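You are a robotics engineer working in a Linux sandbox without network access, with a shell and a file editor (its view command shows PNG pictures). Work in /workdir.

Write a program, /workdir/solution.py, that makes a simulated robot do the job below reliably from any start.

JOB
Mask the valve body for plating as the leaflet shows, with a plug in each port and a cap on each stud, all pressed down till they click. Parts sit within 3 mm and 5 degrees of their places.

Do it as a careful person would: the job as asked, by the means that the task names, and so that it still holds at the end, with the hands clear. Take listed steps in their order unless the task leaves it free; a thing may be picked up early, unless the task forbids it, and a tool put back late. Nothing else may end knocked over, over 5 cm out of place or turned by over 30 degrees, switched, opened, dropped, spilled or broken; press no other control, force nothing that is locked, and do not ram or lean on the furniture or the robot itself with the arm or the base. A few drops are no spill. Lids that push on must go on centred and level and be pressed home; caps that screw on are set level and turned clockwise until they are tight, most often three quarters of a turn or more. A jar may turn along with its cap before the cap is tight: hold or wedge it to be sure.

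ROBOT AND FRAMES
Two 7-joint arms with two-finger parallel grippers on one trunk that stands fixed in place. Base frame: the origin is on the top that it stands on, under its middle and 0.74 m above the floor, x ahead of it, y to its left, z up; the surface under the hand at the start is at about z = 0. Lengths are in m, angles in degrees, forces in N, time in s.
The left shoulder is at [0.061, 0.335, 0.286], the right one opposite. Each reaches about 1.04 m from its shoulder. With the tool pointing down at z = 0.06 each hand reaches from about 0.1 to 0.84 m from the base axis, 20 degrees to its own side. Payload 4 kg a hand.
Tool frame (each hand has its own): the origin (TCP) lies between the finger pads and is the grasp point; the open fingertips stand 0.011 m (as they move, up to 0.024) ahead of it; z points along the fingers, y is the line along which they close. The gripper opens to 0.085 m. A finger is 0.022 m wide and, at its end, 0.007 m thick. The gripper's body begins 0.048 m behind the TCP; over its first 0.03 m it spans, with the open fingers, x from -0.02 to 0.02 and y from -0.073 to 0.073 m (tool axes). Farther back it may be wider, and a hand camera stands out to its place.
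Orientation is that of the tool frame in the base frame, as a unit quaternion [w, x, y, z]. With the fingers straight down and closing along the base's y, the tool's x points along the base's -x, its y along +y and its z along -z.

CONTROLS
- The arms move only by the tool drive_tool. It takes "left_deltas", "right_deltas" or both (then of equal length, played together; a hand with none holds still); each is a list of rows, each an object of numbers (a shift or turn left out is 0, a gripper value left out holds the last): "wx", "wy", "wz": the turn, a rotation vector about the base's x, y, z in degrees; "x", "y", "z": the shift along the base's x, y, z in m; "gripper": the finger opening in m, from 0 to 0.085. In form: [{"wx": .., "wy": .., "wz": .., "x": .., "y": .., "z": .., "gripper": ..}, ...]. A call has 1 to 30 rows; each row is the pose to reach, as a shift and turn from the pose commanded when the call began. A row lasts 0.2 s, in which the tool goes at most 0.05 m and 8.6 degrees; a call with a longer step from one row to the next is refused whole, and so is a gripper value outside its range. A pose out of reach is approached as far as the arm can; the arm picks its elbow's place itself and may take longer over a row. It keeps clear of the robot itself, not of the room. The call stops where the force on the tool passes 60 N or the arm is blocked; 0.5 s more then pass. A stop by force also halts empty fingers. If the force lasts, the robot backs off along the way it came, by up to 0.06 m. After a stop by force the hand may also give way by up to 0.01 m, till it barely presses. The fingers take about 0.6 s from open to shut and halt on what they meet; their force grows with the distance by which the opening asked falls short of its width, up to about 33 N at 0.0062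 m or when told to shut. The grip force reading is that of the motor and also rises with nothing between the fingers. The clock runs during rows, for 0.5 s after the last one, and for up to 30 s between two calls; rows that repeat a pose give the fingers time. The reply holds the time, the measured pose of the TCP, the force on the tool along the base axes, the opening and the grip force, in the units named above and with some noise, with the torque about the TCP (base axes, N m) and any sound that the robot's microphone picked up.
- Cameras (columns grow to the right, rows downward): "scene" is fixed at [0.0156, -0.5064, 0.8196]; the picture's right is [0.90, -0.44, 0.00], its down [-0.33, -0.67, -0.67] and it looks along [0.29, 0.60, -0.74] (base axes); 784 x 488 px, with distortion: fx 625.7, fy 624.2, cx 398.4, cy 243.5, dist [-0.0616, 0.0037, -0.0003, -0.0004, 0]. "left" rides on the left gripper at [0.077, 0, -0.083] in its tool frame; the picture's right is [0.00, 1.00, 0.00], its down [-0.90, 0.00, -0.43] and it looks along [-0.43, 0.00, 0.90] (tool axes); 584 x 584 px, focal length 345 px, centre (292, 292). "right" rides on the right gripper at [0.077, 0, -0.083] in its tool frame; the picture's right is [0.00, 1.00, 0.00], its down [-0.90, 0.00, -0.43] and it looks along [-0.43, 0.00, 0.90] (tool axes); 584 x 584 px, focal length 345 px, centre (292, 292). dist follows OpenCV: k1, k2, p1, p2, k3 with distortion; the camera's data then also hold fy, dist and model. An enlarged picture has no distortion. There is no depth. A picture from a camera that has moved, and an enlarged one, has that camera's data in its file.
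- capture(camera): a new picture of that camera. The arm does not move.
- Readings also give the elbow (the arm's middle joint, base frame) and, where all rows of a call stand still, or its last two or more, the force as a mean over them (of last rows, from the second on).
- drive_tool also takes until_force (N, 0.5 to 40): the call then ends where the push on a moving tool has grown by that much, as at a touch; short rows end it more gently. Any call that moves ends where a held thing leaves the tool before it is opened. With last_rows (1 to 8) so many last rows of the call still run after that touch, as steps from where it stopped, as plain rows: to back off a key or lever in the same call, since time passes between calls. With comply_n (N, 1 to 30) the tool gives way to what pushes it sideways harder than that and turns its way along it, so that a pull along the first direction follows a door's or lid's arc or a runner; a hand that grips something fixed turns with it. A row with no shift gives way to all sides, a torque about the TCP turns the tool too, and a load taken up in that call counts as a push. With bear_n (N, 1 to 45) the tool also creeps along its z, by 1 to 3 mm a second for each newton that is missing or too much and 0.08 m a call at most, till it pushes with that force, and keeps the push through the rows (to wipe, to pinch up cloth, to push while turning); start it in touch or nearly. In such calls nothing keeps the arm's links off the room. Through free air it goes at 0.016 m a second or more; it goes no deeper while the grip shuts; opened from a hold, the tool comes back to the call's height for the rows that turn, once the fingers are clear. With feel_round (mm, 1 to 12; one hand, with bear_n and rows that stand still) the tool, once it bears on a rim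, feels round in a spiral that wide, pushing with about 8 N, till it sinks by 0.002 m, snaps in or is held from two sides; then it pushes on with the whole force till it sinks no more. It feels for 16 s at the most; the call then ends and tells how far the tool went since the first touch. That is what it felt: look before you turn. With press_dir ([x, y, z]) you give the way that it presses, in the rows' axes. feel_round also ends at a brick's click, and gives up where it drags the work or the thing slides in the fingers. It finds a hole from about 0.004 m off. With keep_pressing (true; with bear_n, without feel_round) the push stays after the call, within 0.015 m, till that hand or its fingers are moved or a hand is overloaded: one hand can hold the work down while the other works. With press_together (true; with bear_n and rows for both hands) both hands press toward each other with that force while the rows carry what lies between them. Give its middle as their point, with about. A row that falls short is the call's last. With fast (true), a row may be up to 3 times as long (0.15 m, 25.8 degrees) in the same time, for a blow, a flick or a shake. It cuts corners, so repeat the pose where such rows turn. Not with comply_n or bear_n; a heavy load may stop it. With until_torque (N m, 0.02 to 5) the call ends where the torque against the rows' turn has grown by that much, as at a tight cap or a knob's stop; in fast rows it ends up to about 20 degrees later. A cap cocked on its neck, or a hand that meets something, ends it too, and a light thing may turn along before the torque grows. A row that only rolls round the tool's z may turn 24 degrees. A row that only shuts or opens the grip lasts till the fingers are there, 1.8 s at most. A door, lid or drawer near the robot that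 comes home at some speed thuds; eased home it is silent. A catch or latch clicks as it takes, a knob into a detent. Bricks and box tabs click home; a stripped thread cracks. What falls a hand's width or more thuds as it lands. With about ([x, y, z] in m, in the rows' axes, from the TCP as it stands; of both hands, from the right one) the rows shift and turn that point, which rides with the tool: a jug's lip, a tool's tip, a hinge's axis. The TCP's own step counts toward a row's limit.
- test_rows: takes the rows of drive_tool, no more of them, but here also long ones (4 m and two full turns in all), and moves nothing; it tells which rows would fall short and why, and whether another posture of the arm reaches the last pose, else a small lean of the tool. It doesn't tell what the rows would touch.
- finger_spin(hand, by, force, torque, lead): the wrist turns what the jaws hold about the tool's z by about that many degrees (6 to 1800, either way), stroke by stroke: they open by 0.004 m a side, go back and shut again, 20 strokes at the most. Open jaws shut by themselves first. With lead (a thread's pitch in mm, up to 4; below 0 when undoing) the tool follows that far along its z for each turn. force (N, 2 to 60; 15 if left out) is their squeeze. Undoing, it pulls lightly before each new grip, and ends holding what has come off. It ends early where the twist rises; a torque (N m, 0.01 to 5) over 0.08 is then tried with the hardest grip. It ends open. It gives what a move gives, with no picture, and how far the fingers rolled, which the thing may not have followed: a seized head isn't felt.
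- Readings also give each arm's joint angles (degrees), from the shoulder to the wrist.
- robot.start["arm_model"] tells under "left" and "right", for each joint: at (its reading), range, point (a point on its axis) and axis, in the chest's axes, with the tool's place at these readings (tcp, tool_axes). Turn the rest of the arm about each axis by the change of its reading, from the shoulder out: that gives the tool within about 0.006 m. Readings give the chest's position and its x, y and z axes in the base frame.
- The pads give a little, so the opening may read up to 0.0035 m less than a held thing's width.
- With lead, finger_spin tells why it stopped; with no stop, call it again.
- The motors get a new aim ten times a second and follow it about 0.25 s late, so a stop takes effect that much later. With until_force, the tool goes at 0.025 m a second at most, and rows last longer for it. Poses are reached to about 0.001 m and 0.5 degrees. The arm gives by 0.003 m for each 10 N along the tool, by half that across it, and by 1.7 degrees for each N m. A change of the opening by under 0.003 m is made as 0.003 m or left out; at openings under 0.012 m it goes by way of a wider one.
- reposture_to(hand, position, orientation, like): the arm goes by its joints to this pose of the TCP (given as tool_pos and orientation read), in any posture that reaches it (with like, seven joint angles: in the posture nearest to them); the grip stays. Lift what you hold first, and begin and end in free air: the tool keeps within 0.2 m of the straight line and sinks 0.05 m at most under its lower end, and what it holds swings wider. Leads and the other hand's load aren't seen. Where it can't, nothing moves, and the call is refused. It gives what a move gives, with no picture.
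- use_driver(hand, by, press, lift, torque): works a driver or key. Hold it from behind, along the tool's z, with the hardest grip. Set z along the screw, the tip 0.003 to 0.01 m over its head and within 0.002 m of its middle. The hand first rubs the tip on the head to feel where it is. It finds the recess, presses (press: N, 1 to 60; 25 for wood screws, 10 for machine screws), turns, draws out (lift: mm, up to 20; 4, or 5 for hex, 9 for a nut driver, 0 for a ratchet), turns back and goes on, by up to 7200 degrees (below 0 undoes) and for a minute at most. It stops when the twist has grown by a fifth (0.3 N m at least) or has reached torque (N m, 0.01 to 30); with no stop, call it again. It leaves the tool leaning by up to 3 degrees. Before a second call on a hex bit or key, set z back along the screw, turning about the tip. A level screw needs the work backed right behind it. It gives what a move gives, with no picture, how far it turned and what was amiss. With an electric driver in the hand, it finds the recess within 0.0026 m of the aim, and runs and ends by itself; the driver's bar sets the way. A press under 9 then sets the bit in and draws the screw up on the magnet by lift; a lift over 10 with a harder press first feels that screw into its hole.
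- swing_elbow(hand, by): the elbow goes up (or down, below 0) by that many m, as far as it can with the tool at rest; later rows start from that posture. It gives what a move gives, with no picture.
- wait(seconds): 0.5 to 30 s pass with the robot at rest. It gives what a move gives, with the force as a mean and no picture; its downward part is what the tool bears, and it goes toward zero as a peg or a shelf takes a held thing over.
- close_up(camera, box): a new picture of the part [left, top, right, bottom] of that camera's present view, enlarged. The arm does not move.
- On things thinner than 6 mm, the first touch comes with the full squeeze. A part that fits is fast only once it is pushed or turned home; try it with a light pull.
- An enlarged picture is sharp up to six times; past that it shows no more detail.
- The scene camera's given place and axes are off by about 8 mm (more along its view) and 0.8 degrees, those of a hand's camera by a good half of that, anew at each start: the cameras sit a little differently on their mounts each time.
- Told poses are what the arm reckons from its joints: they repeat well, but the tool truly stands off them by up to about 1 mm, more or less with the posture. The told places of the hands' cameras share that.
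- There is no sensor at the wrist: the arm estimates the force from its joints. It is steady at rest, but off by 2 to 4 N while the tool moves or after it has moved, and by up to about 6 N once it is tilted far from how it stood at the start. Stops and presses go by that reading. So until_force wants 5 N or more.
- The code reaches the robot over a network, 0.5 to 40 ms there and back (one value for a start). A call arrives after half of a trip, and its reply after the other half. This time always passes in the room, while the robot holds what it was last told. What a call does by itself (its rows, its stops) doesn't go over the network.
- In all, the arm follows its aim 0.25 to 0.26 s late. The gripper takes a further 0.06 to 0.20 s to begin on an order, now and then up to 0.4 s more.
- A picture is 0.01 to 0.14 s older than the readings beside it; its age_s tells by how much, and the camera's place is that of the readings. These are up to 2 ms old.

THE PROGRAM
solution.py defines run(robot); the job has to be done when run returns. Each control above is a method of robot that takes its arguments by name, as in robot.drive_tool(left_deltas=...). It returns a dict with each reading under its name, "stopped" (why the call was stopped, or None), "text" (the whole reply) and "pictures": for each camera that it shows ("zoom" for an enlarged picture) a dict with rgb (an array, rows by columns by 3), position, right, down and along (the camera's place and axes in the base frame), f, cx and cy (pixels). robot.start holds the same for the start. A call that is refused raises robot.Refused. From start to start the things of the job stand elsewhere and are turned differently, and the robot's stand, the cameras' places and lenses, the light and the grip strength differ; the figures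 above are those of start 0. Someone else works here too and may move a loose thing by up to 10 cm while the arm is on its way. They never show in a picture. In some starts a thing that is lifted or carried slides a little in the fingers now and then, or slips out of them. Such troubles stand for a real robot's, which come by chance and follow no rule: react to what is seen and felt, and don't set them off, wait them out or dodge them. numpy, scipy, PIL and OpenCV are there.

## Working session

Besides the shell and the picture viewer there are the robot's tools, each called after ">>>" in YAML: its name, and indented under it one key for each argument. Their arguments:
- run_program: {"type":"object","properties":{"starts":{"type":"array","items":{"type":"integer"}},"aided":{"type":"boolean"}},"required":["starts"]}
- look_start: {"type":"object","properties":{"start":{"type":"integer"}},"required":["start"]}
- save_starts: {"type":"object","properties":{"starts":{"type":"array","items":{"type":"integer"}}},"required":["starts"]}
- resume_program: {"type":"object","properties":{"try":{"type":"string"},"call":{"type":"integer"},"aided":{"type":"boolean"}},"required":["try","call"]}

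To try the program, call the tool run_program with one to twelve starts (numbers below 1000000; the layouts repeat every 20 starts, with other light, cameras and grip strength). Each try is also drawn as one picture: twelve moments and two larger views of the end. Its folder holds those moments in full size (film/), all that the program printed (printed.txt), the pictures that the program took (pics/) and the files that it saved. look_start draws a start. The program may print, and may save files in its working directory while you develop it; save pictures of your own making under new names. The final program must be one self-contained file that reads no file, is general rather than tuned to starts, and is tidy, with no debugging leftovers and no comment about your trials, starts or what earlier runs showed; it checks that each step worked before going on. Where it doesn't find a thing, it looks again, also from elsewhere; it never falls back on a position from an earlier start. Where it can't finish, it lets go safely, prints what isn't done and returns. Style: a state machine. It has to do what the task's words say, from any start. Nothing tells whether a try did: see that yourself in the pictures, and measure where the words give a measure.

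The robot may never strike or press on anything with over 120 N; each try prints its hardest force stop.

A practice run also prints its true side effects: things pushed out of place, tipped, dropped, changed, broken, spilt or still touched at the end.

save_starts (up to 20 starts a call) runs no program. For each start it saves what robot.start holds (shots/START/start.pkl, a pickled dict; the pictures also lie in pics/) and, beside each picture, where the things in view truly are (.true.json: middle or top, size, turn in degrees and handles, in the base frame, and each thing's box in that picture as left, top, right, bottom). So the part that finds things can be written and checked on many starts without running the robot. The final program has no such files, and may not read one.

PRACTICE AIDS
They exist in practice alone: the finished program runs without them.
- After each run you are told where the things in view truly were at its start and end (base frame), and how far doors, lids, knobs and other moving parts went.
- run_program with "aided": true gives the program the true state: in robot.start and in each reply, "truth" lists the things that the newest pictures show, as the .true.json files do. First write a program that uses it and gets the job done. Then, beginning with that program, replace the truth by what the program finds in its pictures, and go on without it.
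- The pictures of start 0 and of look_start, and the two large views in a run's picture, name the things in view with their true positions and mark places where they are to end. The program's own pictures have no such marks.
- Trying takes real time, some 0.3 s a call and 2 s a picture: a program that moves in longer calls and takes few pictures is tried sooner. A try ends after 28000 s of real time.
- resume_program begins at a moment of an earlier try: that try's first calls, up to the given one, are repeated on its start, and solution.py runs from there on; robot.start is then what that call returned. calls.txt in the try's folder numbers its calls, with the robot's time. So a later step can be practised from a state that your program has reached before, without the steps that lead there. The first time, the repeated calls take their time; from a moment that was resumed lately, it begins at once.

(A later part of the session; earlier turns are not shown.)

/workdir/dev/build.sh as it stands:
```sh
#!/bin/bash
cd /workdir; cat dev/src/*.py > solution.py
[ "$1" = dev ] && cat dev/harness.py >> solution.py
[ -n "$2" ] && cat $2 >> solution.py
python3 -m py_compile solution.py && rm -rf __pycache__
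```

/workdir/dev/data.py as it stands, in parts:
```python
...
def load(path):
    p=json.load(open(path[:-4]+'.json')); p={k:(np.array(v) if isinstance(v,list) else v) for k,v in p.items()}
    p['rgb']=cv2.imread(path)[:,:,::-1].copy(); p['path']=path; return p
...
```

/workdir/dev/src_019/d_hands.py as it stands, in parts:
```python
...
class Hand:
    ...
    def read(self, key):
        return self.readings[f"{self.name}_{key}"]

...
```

>>> run_program:
  starts: [67,68,69,70,71,74,78,79,93,97,95,96]

```text
start 67: the program ran to its end; ended at 805 s after 448 calls; force stops 0; side effects: none; picture: runs/019_start67/film.png
truly, at the start (base frame, m): valve body middle [0.294, -0.057, 0.032], turned 178.0 degrees; large masking plug middle [0.337, 0.142, 0.01], turned 97.0 degrees; large masking plug middle [0.427, -0.31, 0.01], turned -76.0 degrees; small masking plug middle [0.149, 0.029, 0.008], turned -112.0 degrees; small masking plug middle [0.132, -0.147, 0.009], turned 112.0 degrees; masking cap middle [0.198, -0.146, 0.009], turned 166.0 degrees; masking cap middle [0.21, -0.35, 0.009], turned -123.0 degrees; masking cap middle [0.34, -0.174, 0.009], turned 157.0 degrees; red plug middle [0.37, -0.503, 0.007], turned 90.0 degrees; masking leaflet middle [0.539, -0.047, 0.133], turned -91.0 degrees; orange plug middle [0.29, -0.533, 0.007], turned 90.0 degrees; cap board middle [0.28, -0.27, 0.012], turned -90.0 degrees; plug holder middle [0.295, 0.05, 0.011], turned -90.0 degrees; thumb nut middle [0.367, 0.256, 0.026], turned -90.0 degrees
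truly, at the end (base frame, m): valve body middle [0.294, -0.057, 0.032], turned 178.0 degrees; large masking plug middle [0.276, -0.077, 0.049], turned 141.0 degrees; large masking plug middle [0.313, -0.037, 0.049], turned 162.0 degrees; small masking plug middle [0.348, -0.08, 0.049], turned 114.0 degrees; small masking plug middle [0.277, -0.035, 0.049], turned 152.0 degrees; masking cap middle [0.24, -0.076, 0.056], turned 112.0 degrees; masking cap middle [0.241, -0.034, 0.056], turned 74.0 degrees; masking cap middle [0.349, -0.038, 0.056], turned 107.0 degrees; plug holder middle [0.295, 0.05, 0.011], turned -90.0 degrees; barrel gear wheel middle [0.29, 0.59, 0.065], turned -90.0 degrees; masking leaflet middle [0.539, -0.047, 0.133], turned -91.0 degrees; cap board middle [0.28, -0.27, 0.012], turned -90.0 degrees; panel holder middle [0.315, 0.76, 0.016], turned -90.0 degrees; spacer middle [0.243, 0.424, 0.026], turned -90.0 degrees; thumb nut middle [0.243, 0.256, 0.026], turned -90.0 degrees; thumb nut middle [0.305, 0.256, 0.026], turned -90.0 degrees
HAND_OVER: the left hand was stopped: stopped (left hand): the held thing left the tool; the commanded pose is now the measured one
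The valve body is masked.

start 68: the program ran to its end; ended at 849 s after 473 calls; force stops 0; side effects: none; picture: runs/019_start68/film.png
truly, at the start (base frame, m): valve body middle [0.31, -0.002, 0.032], turned -145.0 degrees; large masking plug middle [0.194, 0.136, 0.01], turned -99.0 degrees; large masking plug middle [0.392, 0.162, 0.01], turned -17.0 degrees; small masking plug middle [0.197, 0.022, 0.008], turned -37.0 degrees; small masking plug middle [0.322, 0.12, 0.008], turned -36.0 degrees; masking cap middle [0.292, -0.208, 0.008], turned -21.0 degrees; masking cap middle [0.146, -0.162, 0.008], turned -168.0 degrees; masking cap middle [0.267, 0.146, 0.009], turned -128.0 degrees; thumb nut middle [0.367, 0.406, 0.026], turned -90.0 degrees; masking leaflet middle [0.542, 0.042, 0.133], turned -93.0 degrees; plug holder middle [0.295, 0.2, 0.011], turned -90.0 degrees; thumb nut middle [0.305, 0.406, 0.026], turned -90.0 degrees; rod cap middle [0.367, 0.462, 0.028], turned -90.0 degrees; contact disc middle [0.305, 0.462, 0.022], turned -90.0 degrees; thumb nut middle [0.243, 0.406, 0.026], turned -90.0 degrees; bearing bush middle [0.367, 0.518, 0.017], turned -90.0 degrees
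truly, at the end (base frame, m): valve body middle [0.31, -0.002, 0.032], turned -145.0 degrees; large masking plug middle [0.313, 0.026, 0.049], turned -158.0 degrees; large masking plug middle [0.308, -0.03, 0.049], turned -178.0 degrees; small masking plug middle [0.367, 0.012, 0.049], turned -92.0 degrees; small masking plug middle [0.283, 0.005, 0.049], turned 98.0 degrees; masking cap middle [0.278, -0.05, 0.056], turned -73.0 degrees; masking cap middle [0.254, -0.016, 0.056], turned 96.0 degrees; masking cap middle [0.343, 0.046, 0.056], turned -26.0 degrees; cap board middle [0.23, -0.158, 0.012], turned -98.0 degrees; spacer middle [0.243, 0.574, 0.026], turned -90.0 degrees; contact rod middle [0.367, 0.574, 0.074], turned -90.0 degrees; spacer middle [0.243, 0.518, 0.026], turned -90.0 degrees; contact disc middle [0.305, 0.574, 0.022], turned -90.0 degrees; plug holder middle [0.295, 0.2, 0.011], turned -90.0 degrees; masking leaflet middle [0.542, 0.042, 0.133], turned -93.0 degrees; barrel gear wheel middle [0.29, 0.74, 0.065], turned -90.0 degrees
The valve body is masked.

start 69: the program ran to its end; ended at 960 s after 514 calls; force stops 0; side effects: none; picture: runs/019_start69/film.png
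truly, at the start (base frame, m): valve body middle [0.239, 0.07, 0.032], turned -2.0 degrees; large masking plug middle [0.345, -0.052, 0.01], turned -140.0 degrees; large masking plug middle [0.024, 0.116, 0.01], turned -72.0 degrees; small masking plug middle [0.118, 0.021, 0.009], turned -95.0 degrees; small masking plug middle [0.324, 0.16, 0.008], turned 133.0 degrees; masking cap middle [0.181, -0.174, 0.009], turned 66.0 degrees; masking cap middle [0.276, -0.166, 0.009], turned 142.0 degrees; masking cap middle [0.093, 0.135, 0.009], turned 81.0 degrees; masking leaflet middle [0.508, 0.052, 0.133], turned -90.0 degrees; cap board middle [0.23, -0.12, 0.012], turned -90.0 degrees; contact rod middle [0.317, 0.574, 0.074], turned -90.0 degrees; rod cap middle [0.317, 0.462, 0.028], turned -90.0 degrees; thumb nut middle [0.317, 0.406, 0.026], turned -90.0 degrees; bearing bush middle [0.317, 0.518, 0.017], turned -90.0 degrees; barrel leaflet middle [0.524, 0.74, 0.133], turned -90.0 degrees; thumb nut middle [0.255, 0.406, 0.026], turned -90.0 degrees
truly, at the end (base frame, m): valve body middle [0.239, 0.07, 0.032], turned -2.0 degrees; large masking plug middle [0.258, 0.09, 0.049], turned -31.0 degrees; large masking plug middle [0.22, 0.049, 0.049], turned -1.0 degrees; small masking plug middle [0.186, 0.093, 0.049], turned -124.0 degrees; small masking plug middle [0.256, 0.048, 0.049], turned -120.0 degrees; masking cap middle [0.294, 0.088, 0.056], turned -129.0 degrees; masking cap middle [0.184, 0.051, 0.056], turned -12.0 degrees; masking cap middle [0.292, 0.046, 0.056], turned 88.0 degrees; masking leaflet middle [0.508, 0.052, 0.133], turned -90.0 degrees; cap board middle [0.23, -0.12, 0.012], turned -90.0 degrees; plug holder middle [0.258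, 0.235, 0.011], turned -120.0 degrees; orange plug middle [0.24, -0.383, 0.007], turned 90.0 degrees; thumb nut middle [0.317, 0.406, 0.026], turned -90.0 degrees; thumb nut middle [0.255, 0.406, 0.026], turned -90.0 degrees; black plug middle [0.16, -0.333, 0.007], turned 90.0 degrees
PICK: the right hand didn't get hold of the cap
The valve body is masked.

start 70: the program ran to its end; ended at 732 s after 417 calls; force stops 0; side effects: none; picture: runs/019_start70/film.png
truly, at the start (base frame, m): valve body middle [0.214, 0.047, 0.032], turned 175.0 degrees; large masking plug middle [0.407, 0.182, 0.01], turned -124.0 degrees; large masking plug middle [0.2, 0.163, 0.01], turned -85.0 degrees; small masking plug middle [0.195, 0.329, 0.008], turned -78.0 degrees; small masking plug middle [0.308, 0.179, 0.008], turned 4.0 degrees; masking cap middle [0.275, -0.14, 0.009], turned -112.0 degrees; masking cap middle [0.187, -0.038, 0.009], turned -168.0 degrees; masking cap middle [0.331, 0.002, 0.009], turned -21.0 degrees; masking leaflet middle [0.555, 0.118, 0.133], turned -93.0 degrees; cap board middle [0.28, -0.07, 0.012], turned -90.0 degrees; thumb nut middle [0.367, 0.456, 0.026], turned -90.0 degrees; rod cap middle [0.367, 0.512, 0.028], turned -90.0 degrees; thumb nut middle [0.305, 0.456, 0.026], turned -90.0 degrees; contact rod middle [0.367, 0.624, 0.074], turned -90.0 degrees; contact disc middle [0.305, 0.512, 0.022], turned -90.0 degrees; bearing bush middle [0.367, 0.568, 0.017], turned -90.0 degrees
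truly, at the end (base frame, m): valve body middle [0.214, 0.047, 0.032], turned 175.0 degrees; large masking plug middle [0.234, 0.066, 0.049], turned -47.0 degrees; large masking plug middle [0.194, 0.028, 0.049], turned -45.0 degrees; small masking plug middle [0.198, 0.07, 0.049], turned -144.0 degrees; small masking plug middle [0.266, 0.021, 0.049], turned -109.0 degrees; masking cap middle [0.162, 0.073, 0.056], turned -108.0 degrees; masking cap middle [0.158, 0.031, 0.056], turned -176.0 degrees; masking cap middle [0.27, 0.063, 0.056], turned -105.0 degrees; cap board middle [0.28, -0.07, 0.012], turned -90.0 degrees; plug holder middle [0.295, 0.25, 0.011], turned -90.0 degrees; masking leaflet middle [0.555, 0.118, 0.133], turned -93.0 degrees
The valve body is masked.

start 71: the program ran to its end; ended at 1018 s after 571 calls; force stops 0; side effects: none; picture: runs/019_start71/film.png
truly, at the start (base frame, m): valve body middle [0.286, -0.063, 0.032], turned -176.0 degrees; large masking plug middle [0.321, 0.024, 0.01], turned -108.0 degrees; large masking plug middle [0.362, -0.15, 0.01], turned -20.0 degrees; small masking plug middle [0.268, 0.188, 0.008], turned -176.0 degrees; small masking plug middle [0.337, 0.198, 0.008], turned 36.0 degrees; masking cap middle [0.161, -0.284, 0.009], turned -129.0 degrees; masking cap middle [0.41, -0.058, 0.009], turned -119.0 degrees; masking cap middle [0.156, -0.169, 0.009], turned -32.0 degrees; masking leaflet middle [0.557, -0.054, 0.133], turned -88.0 degrees; thumb nut middle [0.367, 0.306, 0.026], turned -90.0 degrees; plug holder middle [0.295, 0.1, 0.011], turned -90.0 degrees; thumb nut middle [0.305, 0.306, 0.026], turned -90.0 degrees; rod cap middle [0.367, 0.362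, 0.028], turned -90.0 degrees; cap board middle [0.28, -0.22, 0.012], turned -90.0 degrees; thumb nut middle [0.243, 0.306, 0.026], turned -90.0 degrees; contact disc middle [0.305, 0.362, 0.022], turned -90.0 degrees
truly, at the end (base frame, m): valve body middle [0.286, -0.063, 0.032], turned -176.0 degrees; large masking plug middle [0.27, -0.086, 0.049], turned 111.0 degrees; large masking plug middle [0.302, -0.041, 0.049], turned 150.0 degrees; small masking plug middle [0.341, -0.08, 0.049], turned -121.0 degrees; small masking plug middle [0.266, -0.044, 0.049], turned 65.0 degrees; masking cap middle [0.231, -0.046, 0.056], turned 66.0 degrees; masking cap middle [0.234, -0.088, 0.056], turned 123.0 degrees; masking cap middle [0.338, -0.038, 0.056], turned -52.0 degrees; plug holder middle [0.295, 0.1, 0.011], turned -90.0 degrees; cap board middle [0.28, -0.22, 0.012], turned -90.0 degrees; masking leaflet middle [0.557, -0.054, 0.133], turned -88.0 degrees; orange plug middle [0.29, -0.483, 0.007], turned 90.0 degrees; black plug middle [0.21, -0.433, 0.007], turned 90.0 degrees; red plug middle [0.37, -0.453, 0.007], turned 90.0 degrees; thumb nut middle [0.243, 0.306, 0.026], turned -90.0 degrees; thumb nut middle [0.305, 0.306, 0.026], turned -90.0 degrees
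PICK: the left hand didn't get hold of the cap
ALIGN: the right hand was stopped: stopped (right hand): the held thing left the tool; the commanded pose is now the measured one
The valve body is masked.

start 74: the program ran to its end; ended at 783 s after 446 calls; force stops 0; side effects: none; picture: runs/019_start74/film.png
truly, at the start (base frame, m): valve body middle [0.326, -0.023, 0.032], turned -20.0 degrees; large masking plug middle [0.335, 0.144, 0.01], turned -145.0 degrees; small masking plug middle [0.418, -0.173, 0.009], turned -40.0 degrees; small masking plug middle [0.273, 0.179, 0.008], turned -86.0 degrees; masking cap middle [0.17, -0.188, 0.009], turned -20.0 degrees; masking cap middle [0.367, -0.27, 0.009], turned -4.0 degrees; masking cap middle [0.19, -0.074, 0.009], turned 150.0 degrees; masking leaflet middle [0.579, -0.107, 0.133], turned -95.0 degrees; thumb nut middle [0.367, 0.306, 0.026], turned -90.0 degrees; plug holder middle [0.295, 0.1, 0.011], turned -90.0 degrees; cap board middle [0.28, -0.22, 0.012], turned -90.0 degrees; thumb nut middle [0.305, 0.306, 0.026], turned -90.0 degrees; rod cap middle [0.367, 0.362, 0.028], turned -90.0 degrees; red plug middle [0.37, -0.453, 0.007], turned 90.0 degrees; thumb nut middle [0.243, 0.306, 0.026], turned -90.0 degrees; contact disc middle [0.305, 0.362, 0.022], turned -90.0 degrees
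truly, at the end (base frame, m): valve body middle [0.326, -0.023, 0.032], turned -20.0 degrees; large masking plug middle [0.302, -0.036, 0.049], turned 159.0 degrees; large masking plug middle [0.35, -0.009, 0.049], turned -83.0 degrees; small masking plug middle [0.283, 0.016, 0.049], turned -132.0 degrees; small masking plug middle [0.336, -0.049, 0.049], turned 39.0 degrees; masking cap middle [0.384, -0.022, 0.056], turned -86.0 degrees; masking cap middle [0.37, -0.061, 0.056], turned 48.0 degrees; masking cap middle [0.268, -0.024, 0.056], turned 86.0 degrees; masking leaflet middle [0.579, -0.107, 0.133], turned -95.0 degrees; plug holder middle [0.295, 0.1, 0.011], turned -90.0 degrees; cap board middle [0.28, -0.22, 0.012], turned -90.0 degrees; orange plug middle [0.29, -0.483, 0.007], turned 90.0 degrees; black plug middle [0.21, -0.433, 0.007], turned 90.0 degrees; red plug middle [0.37, -0.453, 0.007], turned 90.0 degrees; thumb nut middle [0.367, 0.306, 0.026], turned -90.0 degrees; thumb nut middle [0.305, 0.306, 0.026], turned -90.0 degrees
The valve body is masked.

start 78: the program ran to its end; ended at 936 s after 538 calls; force stops 0; side effects: none; picture: runs/019_start78/film.png
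truly, at the start (base frame, m): valve body middle [0.321, 0.077, 0.032], turned -176.0 degrees; large masking plug middle [0.207, 0.161, 0.01], turned -155.0 degrees; large masking plug middle [0.336, -0.083, 0.01], turned 24.0 degrees; small masking plug middle [0.166, 0.017, 0.009], turned 61.0 degrees; small masking plug middle [0.099, 0.015, 0.008], turned 145.0 degrees; masking cap middle [0.319, -0.007, 0.009], turned 54.0 degrees; masking cap middle [0.202, -0.076, 0.009], turned 111.0 degrees; masking cap middle [0.134, -0.086, 0.023], turned 126.0 degrees; masking leaflet middle [0.566, 0.069, 0.133], turned -92.0 degrees; plug holder middle [0.295, 0.2, 0.011], turned -90.0 degrees; thumb nut middle [0.367, 0.406, 0.026], turned -90.0 degrees; thumb nut middle [0.305, 0.406, 0.026], turned -90.0 degrees; rod cap middle [0.367, 0.462, 0.028], turned -90.0 degrees; red plug middle [0.37, -0.353, 0.007], turned 90.0 degrees; thumb nut middle [0.243, 0.406, 0.026], turned -90.0 degrees; contact disc middle [0.305, 0.462, 0.022], turned -90.0 degrees
truly, at the end (base frame, m): valve body middle [0.321, 0.077, 0.032], turned -176.0 degrees; large masking plug middle [0.304, 0.055, 0.049], turned -59.0 degrees; large masking plug middle [0.338, 0.099, 0.049], turned 167.0 degrees; small masking plug middle [0.376, 0.059, 0.049], turned 147.0 degrees; small masking plug middle [0.302, 0.097, 0.049], turned 22.0 degrees; masking cap middle [0.374, 0.101, 0.056], turned 129.0 degrees; masking cap middle [0.268, 0.053, 0.056], turned 167.0 degrees; masking cap middle [0.266, 0.095, 0.056], turned 176.0 degrees; plug holder middle [0.295, 0.2, 0.011], turned -90.0 degrees; masking leaflet middle [0.566, 0.069, 0.133], turned -92.0 degrees; cap board middle [0.145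, -0.106, 0.012], turned -99.0 degrees; thumb nut middle [0.243, 0.406, 0.026], turned -90.0 degrees; thumb nut middle [0.305, 0.406, 0.026], turned -90.0 degrees; thumb nut middle [0.367, 0.406, 0.026], turned -90.0 degrees; orange plug middle [0.29, -0.383, 0.007], turned 90.0 degrees; black plug middle [0.21, -0.333, 0.007], turned 90.0 degrees
HAND_OVER: the left hand was stopped: stopped (left hand): the held thing left the tool; the commanded pose is now the measured one
PUT_DOWN: the right hand was stopped: stopped (right hand): the held thing left the tool; the commanded pose is now the measured one
The valve body is masked.

start 79: the program ran to its end; ended at 831 s after 460 calls; force stops 0; side effects: none; picture: runs/019_start79/film.png
truly, at the start (base frame, m): valve body middle [0.335, -0.151, 0.032], turned -96.0 degrees; large masking plug middle [0.09, 0.05, 0.01], turned -69.0 degrees; large masking plug middle [0.156, -0.214, 0.01], turned 100.0 degrees; small masking plug middle [0.324, 0.136, 0.008], turned 36.0 degrees; small masking plug middle [0.388, 0.018, 0.008], turned 91.0 degrees; masking cap middle [0.168, -0.078, 0.009], turned 27.0 degrees; masking cap middle [0.228, -0.289, 0.023], turned 141.0 degrees; masking cap middle [0.194, -0.021, 0.009], turned -112.0 degrees; red plug middle [0.37, -0.503, 0.007], turned 90.0 degrees; masking leaflet middle [0.551, -0.106, 0.133], turned -85.0 degrees; orange plug middle [0.29, -0.533, 0.007], turned 90.0 degrees; cap board middle [0.292, -0.306, 0.012], turned -115.0 degrees; plug holder middle [0.295, 0.05, 0.011], turned -90.0 degrees
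truly, at the end (base frame, m): valve body middle [0.336, -0.151, 0.032], turned -96.0 degrees; large masking plug middle [0.317, -0.131, 0.049], turned -90.0 degrees; large masking plug middle [0.355, -0.171, 0.049], turned -160.0 degrees; small masking plug middle [0.313, -0.167, 0.049], turned 148.0 degrees; small masking plug middle [0.362, -0.099, 0.049], turned 142.0 degrees; masking cap middle [0.351, -0.207, 0.056], turned 3.0 degrees; masking cap middle [0.32, -0.095, 0.056], turned -36.0 degrees; masking cap middle [0.309, -0.202, 0.056], turned 163.0 degrees; cap board middle [0.291, -0.306, 0.012], turned -115.0 degrees; masking leaflet middle [0.551, -0.106, 0.133], turned -85.0 degrees; barrel gear wheel middle [0.29, 0.59, 0.065], turned -90.0 degrees; plug holder middle [0.295, 0.05, 0.011], turned -90.0 degrees; contact rod middle [0.367, 0.424, 0.074], turned -90.0 degrees; black plug middle [0.21, -0.483, 0.007], turned 90.0 degrees; red plug middle [0.37, -0.503, 0.007], turned 90.0 degrees; orange plug middle [0.29, -0.533, 0.007], turned 90.0 degrees
The valve body is masked.

start 93: the program ran to its end; ended at 785 s after 431 calls; force stops 0; side effects: none; picture: runs/019_start93/film.png
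truly, at the start (base frame, m): valve body middle [0.159, -0.003, 0.032], turned 151.0 degrees; large masking plug middle [0.286, 0.057, 0.01], turned -59.0 degrees; large masking plug middle [0.349, -0.036, 0.01], turned 126.0 degrees; small masking plug middle [0.136, 0.252, 0.009], turned -179.0 degrees; small masking plug middle [0.245, 0.246, 0.009], turned -92.0 degrees; masking cap middle [0.132, -0.153, 0.009], turned 132.0 degrees; masking cap middle [0.303, -0.043, 0.009], turned -46.0 degrees; masking cap middle [0.352, -0.18, 0.009], turned 61.0 degrees; masking leaflet middle [0.51, -0.065, 0.133], turned -83.0 degrees; cap board middle [0.23, -0.17, 0.012], turned -90.0 degrees; thumb nut middle [0.317, 0.356, 0.026], turned -90.0 degrees; rod cap middle [0.317, 0.412, 0.028], turned -90.0 degrees; thumb nut middle [0.255, 0.356, 0.026], turned -90.0 degrees; red plug middle [0.32, -0.403, 0.007], turned 90.0 degrees; plug holder middle [0.245, 0.15, 0.011], turned -90.0 degrees; bearing bush middle [0.317, 0.468, 0.017], turned -90.0 degrees
truly, at the end (base frame, m): valve body middle [0.159, -0.003, 0.032], turned 151.0 degrees; large masking plug middle [0.133, -0.013, 0.049], turned 97.0 degrees; large masking plug middle [0.185, 0.007, 0.049], turned 117.0 degrees; small masking plug middle [0.197, -0.047, 0.049], turned 70.0 degrees; small masking plug middle [0.154, 0.024, 0.049], turned -148.0 degrees; masking cap middle [0.217, -0.011, 0.056], turned -98.0 degrees; masking cap middle [0.102, 0.005, 0.056], turned -101.0 degrees; masking cap middle [0.122, 0.041, 0.056], turned -131.0 degrees; plug holder middle [0.245, 0.15, 0.011], turned -90.0 degrees; cap board middle [0.23, -0.17, 0.012], turned -90.0 degrees; orange plug middle [0.24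, -0.433, 0.007], turned 90.0 degrees; thumb nut middle [0.193, 0.356, 0.026], turned -90.0 degrees; red plug middle [0.32, -0.403, 0.007], turned 90.0 degrees; thumb nut middle [0.255, 0.356, 0.026], turned -90.0 degrees; masking leaflet middle [0.51, -0.065, 0.133], turned -83.0 degrees; thumb nut middle [0.317, 0.356, 0.026], turned -90.0 degrees
The valve body is masked.

start 97: the program ran to its end; ended at 965 s after 535 calls; force stops 0; side effects: none; picture: runs/019_start97/film.png
truly, at the start (base frame, m): valve body middle [0.229, -0.295, 0.032], turned -180.0 degrees; large masking plug middle [0.227, 0.273, 0.01], turned -124.0 degrees; large masking plug middle [0.125, 0.004, 0.01], turned -122.0 degrees; small masking plug middle [0.18, 0.078, 0.008], turned -40.0 degrees; small masking plug middle [0.209, 0.014, 0.008], turned -4.0 degrees; masking cap middle [0.276, 0.039, 0.009], turned -31.0 degrees; masking cap middle [0.342, -0.212, 0.009], turned 165.0 degrees; masking cap middle [0.2, -0.024, 0.009], turned 24.0 degrees; masking leaflet middle [0.518, 0.056, 0.133], turned -100.0 degrees; red plug middle [0.32, -0.403, 0.007], turned 90.0 degrees; orange plug middle [0.24, -0.433, 0.007], turned 90.0 degrees; black plug middle [0.16, -0.383, 0.007], turned 90.0 degrees; plug holder middle [0.245, 0.15, 0.011], turned -90.0 degrees; cap board middle [0.23, -0.17, 0.012], turned -90.0 degrees
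truly, at the end (base frame, m): valve body middle [0.229, -0.295, 0.032], turned -180.0 degrees; large masking plug middle [0.247, -0.274, 0.049], turned 157.0 degrees; large masking plug middle [0.211, -0.316, 0.049], turned -65.0 degrees; small masking plug middle [0.211, -0.274, 0.049], turned -119.0 degrees; small masking plug middle [0.283, -0.316, 0.049], turned 74.0 degrees; masking cap middle [0.175, -0.274, 0.056], turned -114.0 degrees; masking cap middle [0.175, -0.316, 0.056], turned 101.0 degrees; masking cap middle [0.283, -0.274, 0.056], turned 126.0 degrees; black plug middle [0.16, -0.383, 0.007], turned 90.0 degrees; cap board middle [0.23, -0.17, 0.012], turned -90.0 degrees; orange plug middle [0.24, -0.433, 0.007], turned 90.0 degrees; red plug middle [0.32, -0.403, 0.007], turned 90.0 degrees
PICK: the right hand didn't get hold of the cap
ALIGN: the left hand was stopped: stopped (left hand): the held thing left the tool; the commanded pose is now the measured one
The valve body is masked.

start 95: the program ran to its end; ended at 722 s after 397 calls; force stops 0; side effects: none; picture: runs/019_start95/film.png
truly, at the start (base frame, m): valve body middle [0.204, -0.072, 0.032], turned 110.0 degrees; large masking plug middle [0.345, -0.09, 0.01], turned -146.0 degrees; large masking plug middle [0.407, -0.185, 0.01], turned -105.0 degrees; small masking plug middle [0.327, -0.145, 0.008], turned 149.0 degrees; small masking plug middle [0.296, 0.187, 0.008], turned -65.0 degrees; masking cap middle [0.15, -0.219, 0.009], turned 115.0 degrees; masking cap middle [0.348, 0.01, 0.009], turned 30.0 degrees; masking cap middle [0.387, 0.045, 0.009], turned -163.0 degrees; masking leaflet middle [0.577, -0.038, 0.133], turned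 -81.0 degrees; thumb nut middle [0.367, 0.306, 0.026], turned -90.0 degrees; plug holder middle [0.295, 0.1, 0.011], turned -90.0 degrees; thumb nut middle [0.305, 0.306, 0.026], turned -90.0 degrees; rod cap middle [0.367, 0.362, 0.028], turned -90.0 degrees; cap board middle [0.28, -0.22, 0.012], turned -90.0 degrees; red plug middle [0.37, -0.453, 0.007], turned 90.0 degrees; thumb nut middle [0.243, 0.306, 0.026], turned -90.0 degrees
truly, at the end (base frame, m): valve body middle [0.204, -0.072, 0.032], turned 110.0 degrees; large masking plug middle [0.178, -0.062, 0.049], turned -107.0 degrees; large masking plug middle [0.23, -0.081, 0.049], turned 97.0 degrees; small masking plug middle [0.203, -0.13, 0.049], turned 6.0 degrees; small masking plug middle [0.218, -0.048, 0.049], turned -3.0 degrees; masking cap middle [0.243, -0.115, 0.056], turned -137.0 degrees; masking cap middle [0.166, -0.029, 0.056], turned -149.0 degrees; masking cap middle [0.205, -0.014, 0.056], turned -2.0 degrees; plug holder middle [0.295, 0.1, 0.011], turned -90.0 degrees; barrel gear wheel middle [0.29, 0.64, 0.065], turned -90.0 degrees; cap board middle [0.28, -0.22, 0.012], turned -90.0 degrees; spacer middle [0.243, 0.474, 0.026], turned -90.0 degrees; contact rod middle [0.367, 0.474, 0.074], turned -90.0 degrees; contact disc middle [0.305, 0.474, 0.022], turned -90.0 degrees; spacer middle [0.243, 0.418, 0.026], turned -90.0 degrees; punched panel middle [0.366, 0.81, 0.053], turned -90.0 degrees
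The valve body is masked.

start 96: the program ran to its end; ended at 807 s after 450 calls; force stops 0; side effects: none; picture: runs/019_start96/film.png
truly, at the start (base frame, m): valve body middle [0.273, 0.01, 0.032], turned -88.0 degrees; large masking plug middle [0.146, -0.116, 0.01], turned 170.0 degrees; large masking plug middle [0.209, 0.313, 0.01], turned -153.0 degrees; small masking plug middle [0.356, 0.026, 0.009], turned -55.0 degrees; small masking plug middle [0.13, 0.171, 0.008], turned -115.0 degrees; masking cap middle [0.251, -0.166, 0.009], turned 38.0 degrees; masking cap middle [0.377, -0.087, 0.009], turned 156.0 degrees; masking cap middle [0.147, 0.092, 0.009], turned -39.0 degrees; masking leaflet middle [0.549, 0.008, 0.133], turned -81.0 degrees; thumb nut middle [0.367, 0.406, 0.026], turned -90.0 degrees; rod cap middle [0.367, 0.462, 0.028], turned -90.0 degrees; contact rod middle [0.367, 0.574, 0.074], turned -90.0 degrees; bearing bush middle [0.367, 0.518, 0.017], turned -90.0 degrees; thumb nut middle [0.305, 0.406, 0.026], turned -90.0 degrees; contact disc middle [0.305, 0.462, 0.022], turned -90.0 degrees; contact disc middle [0.305, 0.518, 0.022], turned -90.0 degrees
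truly, at the end (base frame, m): valve body middle [0.273, 0.01, 0.032], turned -88.0 degrees; large masking plug middle [0.295, -0.008, 0.049], turned 56.0 degrees; large masking plug middle [0.252, 0.027, 0.049], turned -101.0 degrees; small masking plug middle [0.293, 0.064, 0.049], turned -8.0 degrees; small masking plug middle [0.253, -0.009, 0.049], turned -25.0 degrees; masking cap middle [0.254, -0.045, 0.056], turned 174.0 degrees; masking cap middle [0.251, 0.063, 0.056], turned 151.0 degrees; masking cap middle [0.296, -0.044, 0.056], turned -171.0 degrees; cap board middle [0.28, -0.12, 0.012], turned -90.0 degrees; spacer middle [0.243, 0.574, 0.026], turned -90.0 degrees; contact rod middle [0.367, 0.574, 0.074], turned -90.0 degrees; spacer middle [0.243, 0.518, 0.026], turned -90.0 degrees; contact disc middle [0.305, 0.574, 0.022], turned -90.0 degrees; barrel gear wheel middle [0.29, 0.74, 0.065], turned -90.0 degrees; masking leaflet middle [0.549, 0.008, 0.133], turned -81.0 degrees; contact disc middle [0.305, 0.518, 0.022], turned -90.0 degrees
The valve body is masked.
```

```bash
cd /workdir; python3 - <<'E'
import pickle,glob,numpy as np
for f in sorted(glob.glob('runs/01[6789]_*/calls.pkl')):
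    st,c=pickle.load(open(f,'rb'))
    for i,(n,k,r) in enumerate(c):
        if isinstance(r,dict) and r.get('stopped') and 'held thing left' in r['stopped']:
            h='left' if '(left hand)' in r['stopped'] else 'right'
            prev=[x for _,_,x in c[:i] if isinstance(x,dict) and h+'_gripper_width' in x][-3:]
            print(f[5:16],i+1,n[:5],h,'w',[round(p[h+'_gripper_width']*1e3,1) for p in prev],'grip',[p[h+'_grasp_force'] for p in prev],'at',np.round(r[h+'_tool_pos'],2),'F',r[h+'_force'])
print('typical grip force when holding:')
g={}
for f in sorted(glob.glob('runs/019_*/calls.pkl')):
    st,c=pickle.load(open(f,'rb'))
    v=[r[h+'_grasp_force'] for n,k,r in c if isinstance(r,dict) and 'left_gripper_width' in r for h in('left','right') if 0.008<r[h+'_gripper_width']<0.02 and r[h+'_grasp_force']>8]
    print(f[5:16],np.median(v),end='; ')
E
echo; for s in 71 78 97; do echo "## $s"; grep "^==\|SETBACK" runs/019_start$s/log.txt | awk '/SETBACK/{printf "\n!! "; next}{printf "%s%s ",$2,$4}' | cut -c1-420; echo; done
```

```text
016_start52 172 drive left w [23.5, 9.9, 9.9] grip [0.0, 39.7, 39.2] at [ 0.32 -0.08  0.15] F [-0.3, 0.0, -0.7]
016_start55 167 repos right w [16.8, 16.8, 16.8] grip [37.4, 36.9, 36.5] at [ 0.32 -0.13  0.21] F [-0.2, -0.7, -0.9]
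016_start56 350 drive right w [30.7, 30.7, 0.0] grip [0.0, 0.1, 27.3] at [0.32 0.   0.27] F [1.6, -0.4, 0.6]
016_start56 379 repos left w [16.7, 16.7, 16.7] grip [36.6, 36.4, 37.1] at [0.2  0.02 0.26] F [-1.0, -0.2, 1.0]
016_start56 524 repos left w [13.3, 13.3, 13.3] grip [36.9, 36.7, 36.7] at [0.21 0.02 0.2 ] F [0.7, -0.8, -0.5]
016_start57 479 drive left w [13.4, 13.4, 13.4] grip [36.1, 35.5, 35.9] at [ 0.27 -0.02  0.04] F [-1.3, -2.2, 1.2]
016_start57 801 repos right w [13.1, 13.1, 13.1] grip [36.0, 35.7, 35.7] at [ 0.25 -0.05  0.2 ] F [-0.7, 0.0, -1.3]
017_start63 72 repos right w [19.2, 19.2, 19.2] grip [33.5, 33.7, 34.0] at [ 0.32 -0.09  0.2 ] F [1.4, 0.1, 0.7]
018_start9/ 124 repos right w [19.2, 19.2, 19.2] grip [34.7, 34.7, 34.6] at [0.12 0.08 0.21] F [0.6, -1.0, 1.5]
019_start67 217 repos left w [16.8, 16.8, 16.8] grip [30.0, 29.5, 30.2] at [ 0.16 -0.09  0.21] F [-1.2, 4.9, 0.3]
019_start71 430 repos right w [13.6, 13.6, 13.6] grip [31.7, 31.9, 32.0] at [ 0.26 -0.01  0.21] F [0.3, 0.7, 3.0]
019_start78 190 repos left w [10.0, 10.0, 10.0] grip [31.9, 31.6, 31.5] at [0.22 0.01 0.2 ] F [-1.6, 0.7, 0.4]
019_start78 395 repos right w [24.3, 24.3, 24.3] grip [32.1, 32.1, 31.7] at [ 0.27 -0.04  0.21] F [-0.9, 0.0, -1.1]
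019_start97 334 repos left w [13.6, 13.6, 2.0] grip [34.0, 33.9, 2.8] at [ 0.29 -0.15  0.21] F [0.7, -0.2, 0.6]
typical grip force when holding:
019_start67 29.8; 019_start68 31.8; 019_start69 31.7; 019_start70 36.8; 019_start71 31.8; 019_start74 44.8; 019_start78 31.8; 019_start79 37.8; 019_start93 32.8; 019_start95 30.8; 019_start96 41.8; 019_start97 33.8; 
## 71
START0 SURVEY0 CHOOSE0 CALIBRATE0 CHOOSE0 CALIBRATE0 CHOOSE0 INSPECT0 PLAN0 PICK0 HAND_OVER0 ALIGN0 PRESS0 CHECK0 CHOOSE1 INSPECT1 PLAN1 PICK1 HAND_OVER1 ALIGN1 PRESS1 CHECK1 CHOOSE2 INSPECT2 PLAN2 PICK2 HAND_OVER2 ALIGN2 PRESS2 CHECK2 CHOOSE3 INSPECT3 PLAN3 PICK3 HAND_OVER3 ALIGN3 PRESS3 CHECK3 CHOOSE4 INSPECT4 PLAN4 PICK4 PUT_DOWN4 CHOOSE4 INSPECT4 PLAN4 PICK4 
!! RECOVER4 CHOOSE4 INSPECT4 PLAN4 PICK4 HAND_OVER4 ALIGN4 PRESS4 CHECK4 CHOOSE5 INSPECT5 PLAN5 PICK5 PUT_DOWN5 CHOOSE5 INSPECT5 PLAN5 PICK5 PUT_DOWN5 CHOOSE5 INSPECT5 PLAN5 PICK5 HAND_OVER5 ALIGN5 
!! RECOVER5 CHOOSE5 SURVEY5 CHOOSE5 INSPECT5 PLAN5 PICK5 HAND_OVER5 ALIGN5 PRESS5 CHECK5 CHOOSE6 INSPECT6 PLAN6 PICK6 PUT_DOWN6 CHOOSE6 INSPECT6 PLAN6 PICK6 HAND_OVER6 ALIGN6 PRESS6 CHECK6 CHOOSE7 FINISH7 

## 78
START0 SURVEY0 CHOOSE0 CALIBRATE0 CHOOSE0 CALIBRATE0 CHOOSE0 INSPECT0 PLAN0 PICK0 PUT_DOWN0 CHOOSE0 INSPECT0 PLAN0 PICK0 HAND_OVER0 ALIGN0 PRESS0 CHECK0 CHOOSE1 INSPECT1 PLAN1 PICK1 HAND_OVER1 ALIGN1 PRESS1 CHECK1 CHOOSE2 INSPECT2 PLAN2 PICK2 HAND_OVER2 
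!! RECOVER2 CHOOSE2 SURVEY2 CHOOSE2 INSPECT2 PLAN2 PICK2 HAND_OVER2 ALIGN2 PRESS2 CHECK2 CHOOSE3 INSPECT3 PLAN3 PICK3 PUT_DOWN3 CHOOSE3 INSPECT3 PLAN3 PICK3 HAND_OVER3 ALIGN3 PRESS3 CHECK3 CHOOSE4 INSPECT4 PLAN4 PICK4 HAND_OVER4 ALIGN4 PRESS4 CHECK4 CHOOSE5 INSPECT5 PLAN5 PICK5 PUT_DOWN5 
!! RECOVER5 CHOOSE5 SURVEY5 CHOOSE5 INSPECT5 PLAN5 PICK5 HAND_OVER5 ALIGN5 PRESS5 CHECK5 CHOOSE6 INSPECT6 PLAN6 PICK6 PUT_DOWN6 CHOOSE6 INSPECT6 PLAN6 PICK6 HAND_OVER6 ALIGN6 PRESS6 CHECK6 CHOOSE7 FINISH7 

## 97
START0 SURVEY0 CHOOSE0 CALIBRATE0 CHOOSE0 CALIBRATE0 CHOOSE0 INSPECT0 CHOOSE0 INSPECT0 PLAN0 PICK0 HAND_OVER0 ALIGN0 PRESS0 CHECK0 CHOOSE1 INSPECT1 PLAN1 PICK1 HAND_OVER1 ALIGN1 PRESS1 CHECK1 CHOOSE2 INSPECT2 PLAN2 PICK2 PUT_DOWN2 CHOOSE2 INSPECT2 PLAN2 PICK2 HAND_OVER2 ALIGN2 PRESS2 CHECK2 CHOOSE3 INSPECT3 PLAN3 PICK3 HAND_OVER3 ALIGN3 PRESS3 CHECK3 CHOOSE4 INSPECT4 PLAN4 PICK4 
!! RECOVER4 CHOOSE4 INSPECT4 PLAN4 PICK4 HAND_OVER4 ALIGN4 
!! RECOVER4 CHOOSE4 SURVEY4 CHOOSE4 INSPECT4 PLAN4 PICK4 PUT_DOWN4 CHOOSE4 INSPECT4 PLAN4 PICK4 HAND_OVER4 ALIGN4 PRESS4 CHECK4 CHOOSE5 INSPECT5 PLAN5 PICK5 HAND_OVER5 ALIGN5 PRESS5 CHECK5 CHOOSE6 INSPECT6 PLAN6 PICK6 HAND_OVER6 ALIGN6 PRESS6 CHECK6 CHOOSE7 FINISH7 
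```

```bash
cd /workdir && grep -h "find_part" runs/01[6789]_*/log.txt | sed 's/.*find_part \(.*\) m\([0-9.]*\) mid \(\[[^]]*\]\).*/\2 \1 \3/' | sort -n | head -14; dev/build.sh && python3 - <<'E'
import ast,re,collections
s=open('/workdir/solution.py').read(); t=ast.parse(s)
print('lines',s.count('\n'),'longest',max(map(len,s.split('\n'))))
words=collections.Counter(re.findall(r'[A-Za-z_]\w*',s))
defs=[]
for n in ast.walk(t):
    if isinstance(n,(ast.FunctionDef,ast.ClassDef)): defs.append(n.name)
    if isinstance(n,ast.Name) and isinstance(n.ctx,ast.Store): defs.append(n.id)
    if isinstance(n,ast.Attribute) and isinstance(n.ctx,ast.Store): defs.append(n.attr)
    if isinstance(n,ast.arg): defs.append(n.arg)
    if isinstance(n,ast.alias): defs.append((n.asname or n.name))
print('used once:',sorted({d for d in defs if words[d]==1}))
print('suspicious:',[l for l in s.split('\n') if re.search(r'\b(open\(|truth|debug|TODO|trial|start \d|run \d|pickle|aided|import os|import time)',l)])
print([l.strip() for l in s.split('\n') if 'print(' in l])
print(*[l.strip() for l in s.split('\n') if '#' in l and '-----' not in l],sep='\n')
E
diff <(cat dev/src_019/*.py) solution.py && echo same-as-019
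```

```text
0.27 large plug [ 321.82 -412.53   24.  ]
0.30 large plug [ 319.12 -413.24   11.36]
0.31 large plug [ 321.08 -515.08   11.34]
0.42 cap [ 202.31 -528.23   12.5 ]
0.45 cap [ 251.01 -526.97    8.78]
0.77 cap [186.64  10.79  14.  ]
0.82 cap [159.56   2.68  14.01]
0.88 large plug [264.49 -55.64  10.37]
0.89 cap [211.42 -35.36  10.35]
0.89 cap [389.04 -32.4    9.45]
0.89 large plug [271.35 -54.93  10.91]
0.92 cap [188.16 -46.51   9.1 ]
0.92 cap [202.97 -75.4    8.76]
0.92 large plug [140.41  72.75  10.43]
lines 1684 longest 120
used once: ['__matmul__', 'align', 'calibrate', 'check', 'choose', 'finish', 'hand_over', 'inspect', 'pick', 'plan', 'press', 'put_down', 'recover', 'tamp']
suspicious: []
['print(f"{state.name}: {setback}")', 'print(f"FINISH: {setback}")', 'print(f"Not done: {\', \'.join(undone)}." if undone else "The valve body is masked.")']
# The knuckles, the boxes on either side of the palm (one holds the camera) and the wrist.
# Hue range, least saturation, and a mix of red, green and blue that is zero on greys.
# The mast's foot, bracket, plate and pole, and the columns of the arms.
# The gap between each open finger and the part, and what a narrow one adds to a grasp's cost.
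# How far the hand may lean about its closing line, raising the camera, and what that adds to the cost.
# How far the pressing hand may slant about its closing line, where no hand reaches a site upright.
# The left camera's places and tilts for a survey; the last ones serve when something is still missing.
# Swing from the easy yaw, tilt of the fingers, slant of the line of sight, and distance.
self.troubles = (Setback, robot.Refused, ValueError)    # the last from a fit that has too little to go on
self.hand = left                                # the hand at work
self.spot = self.part = self.grasp = None       # the part to be picked
self.views = []                                 # the views of it from above
self.boards, self.other_parts = [], []          # what lies round it
self.held = self.held_width = None              # the part in the hand's frame, and its width there
self.slant = self.seat = None                   # the pressing hand's slant, and its pose that seats the part
same-as-019
```

```bash
cd /workdir && cp solution.py dev/final_020.py && md5sum solution.py
```

```text
755b8e7c9ce9ffb9188b5bbdd8e05bcf  solution.py
```

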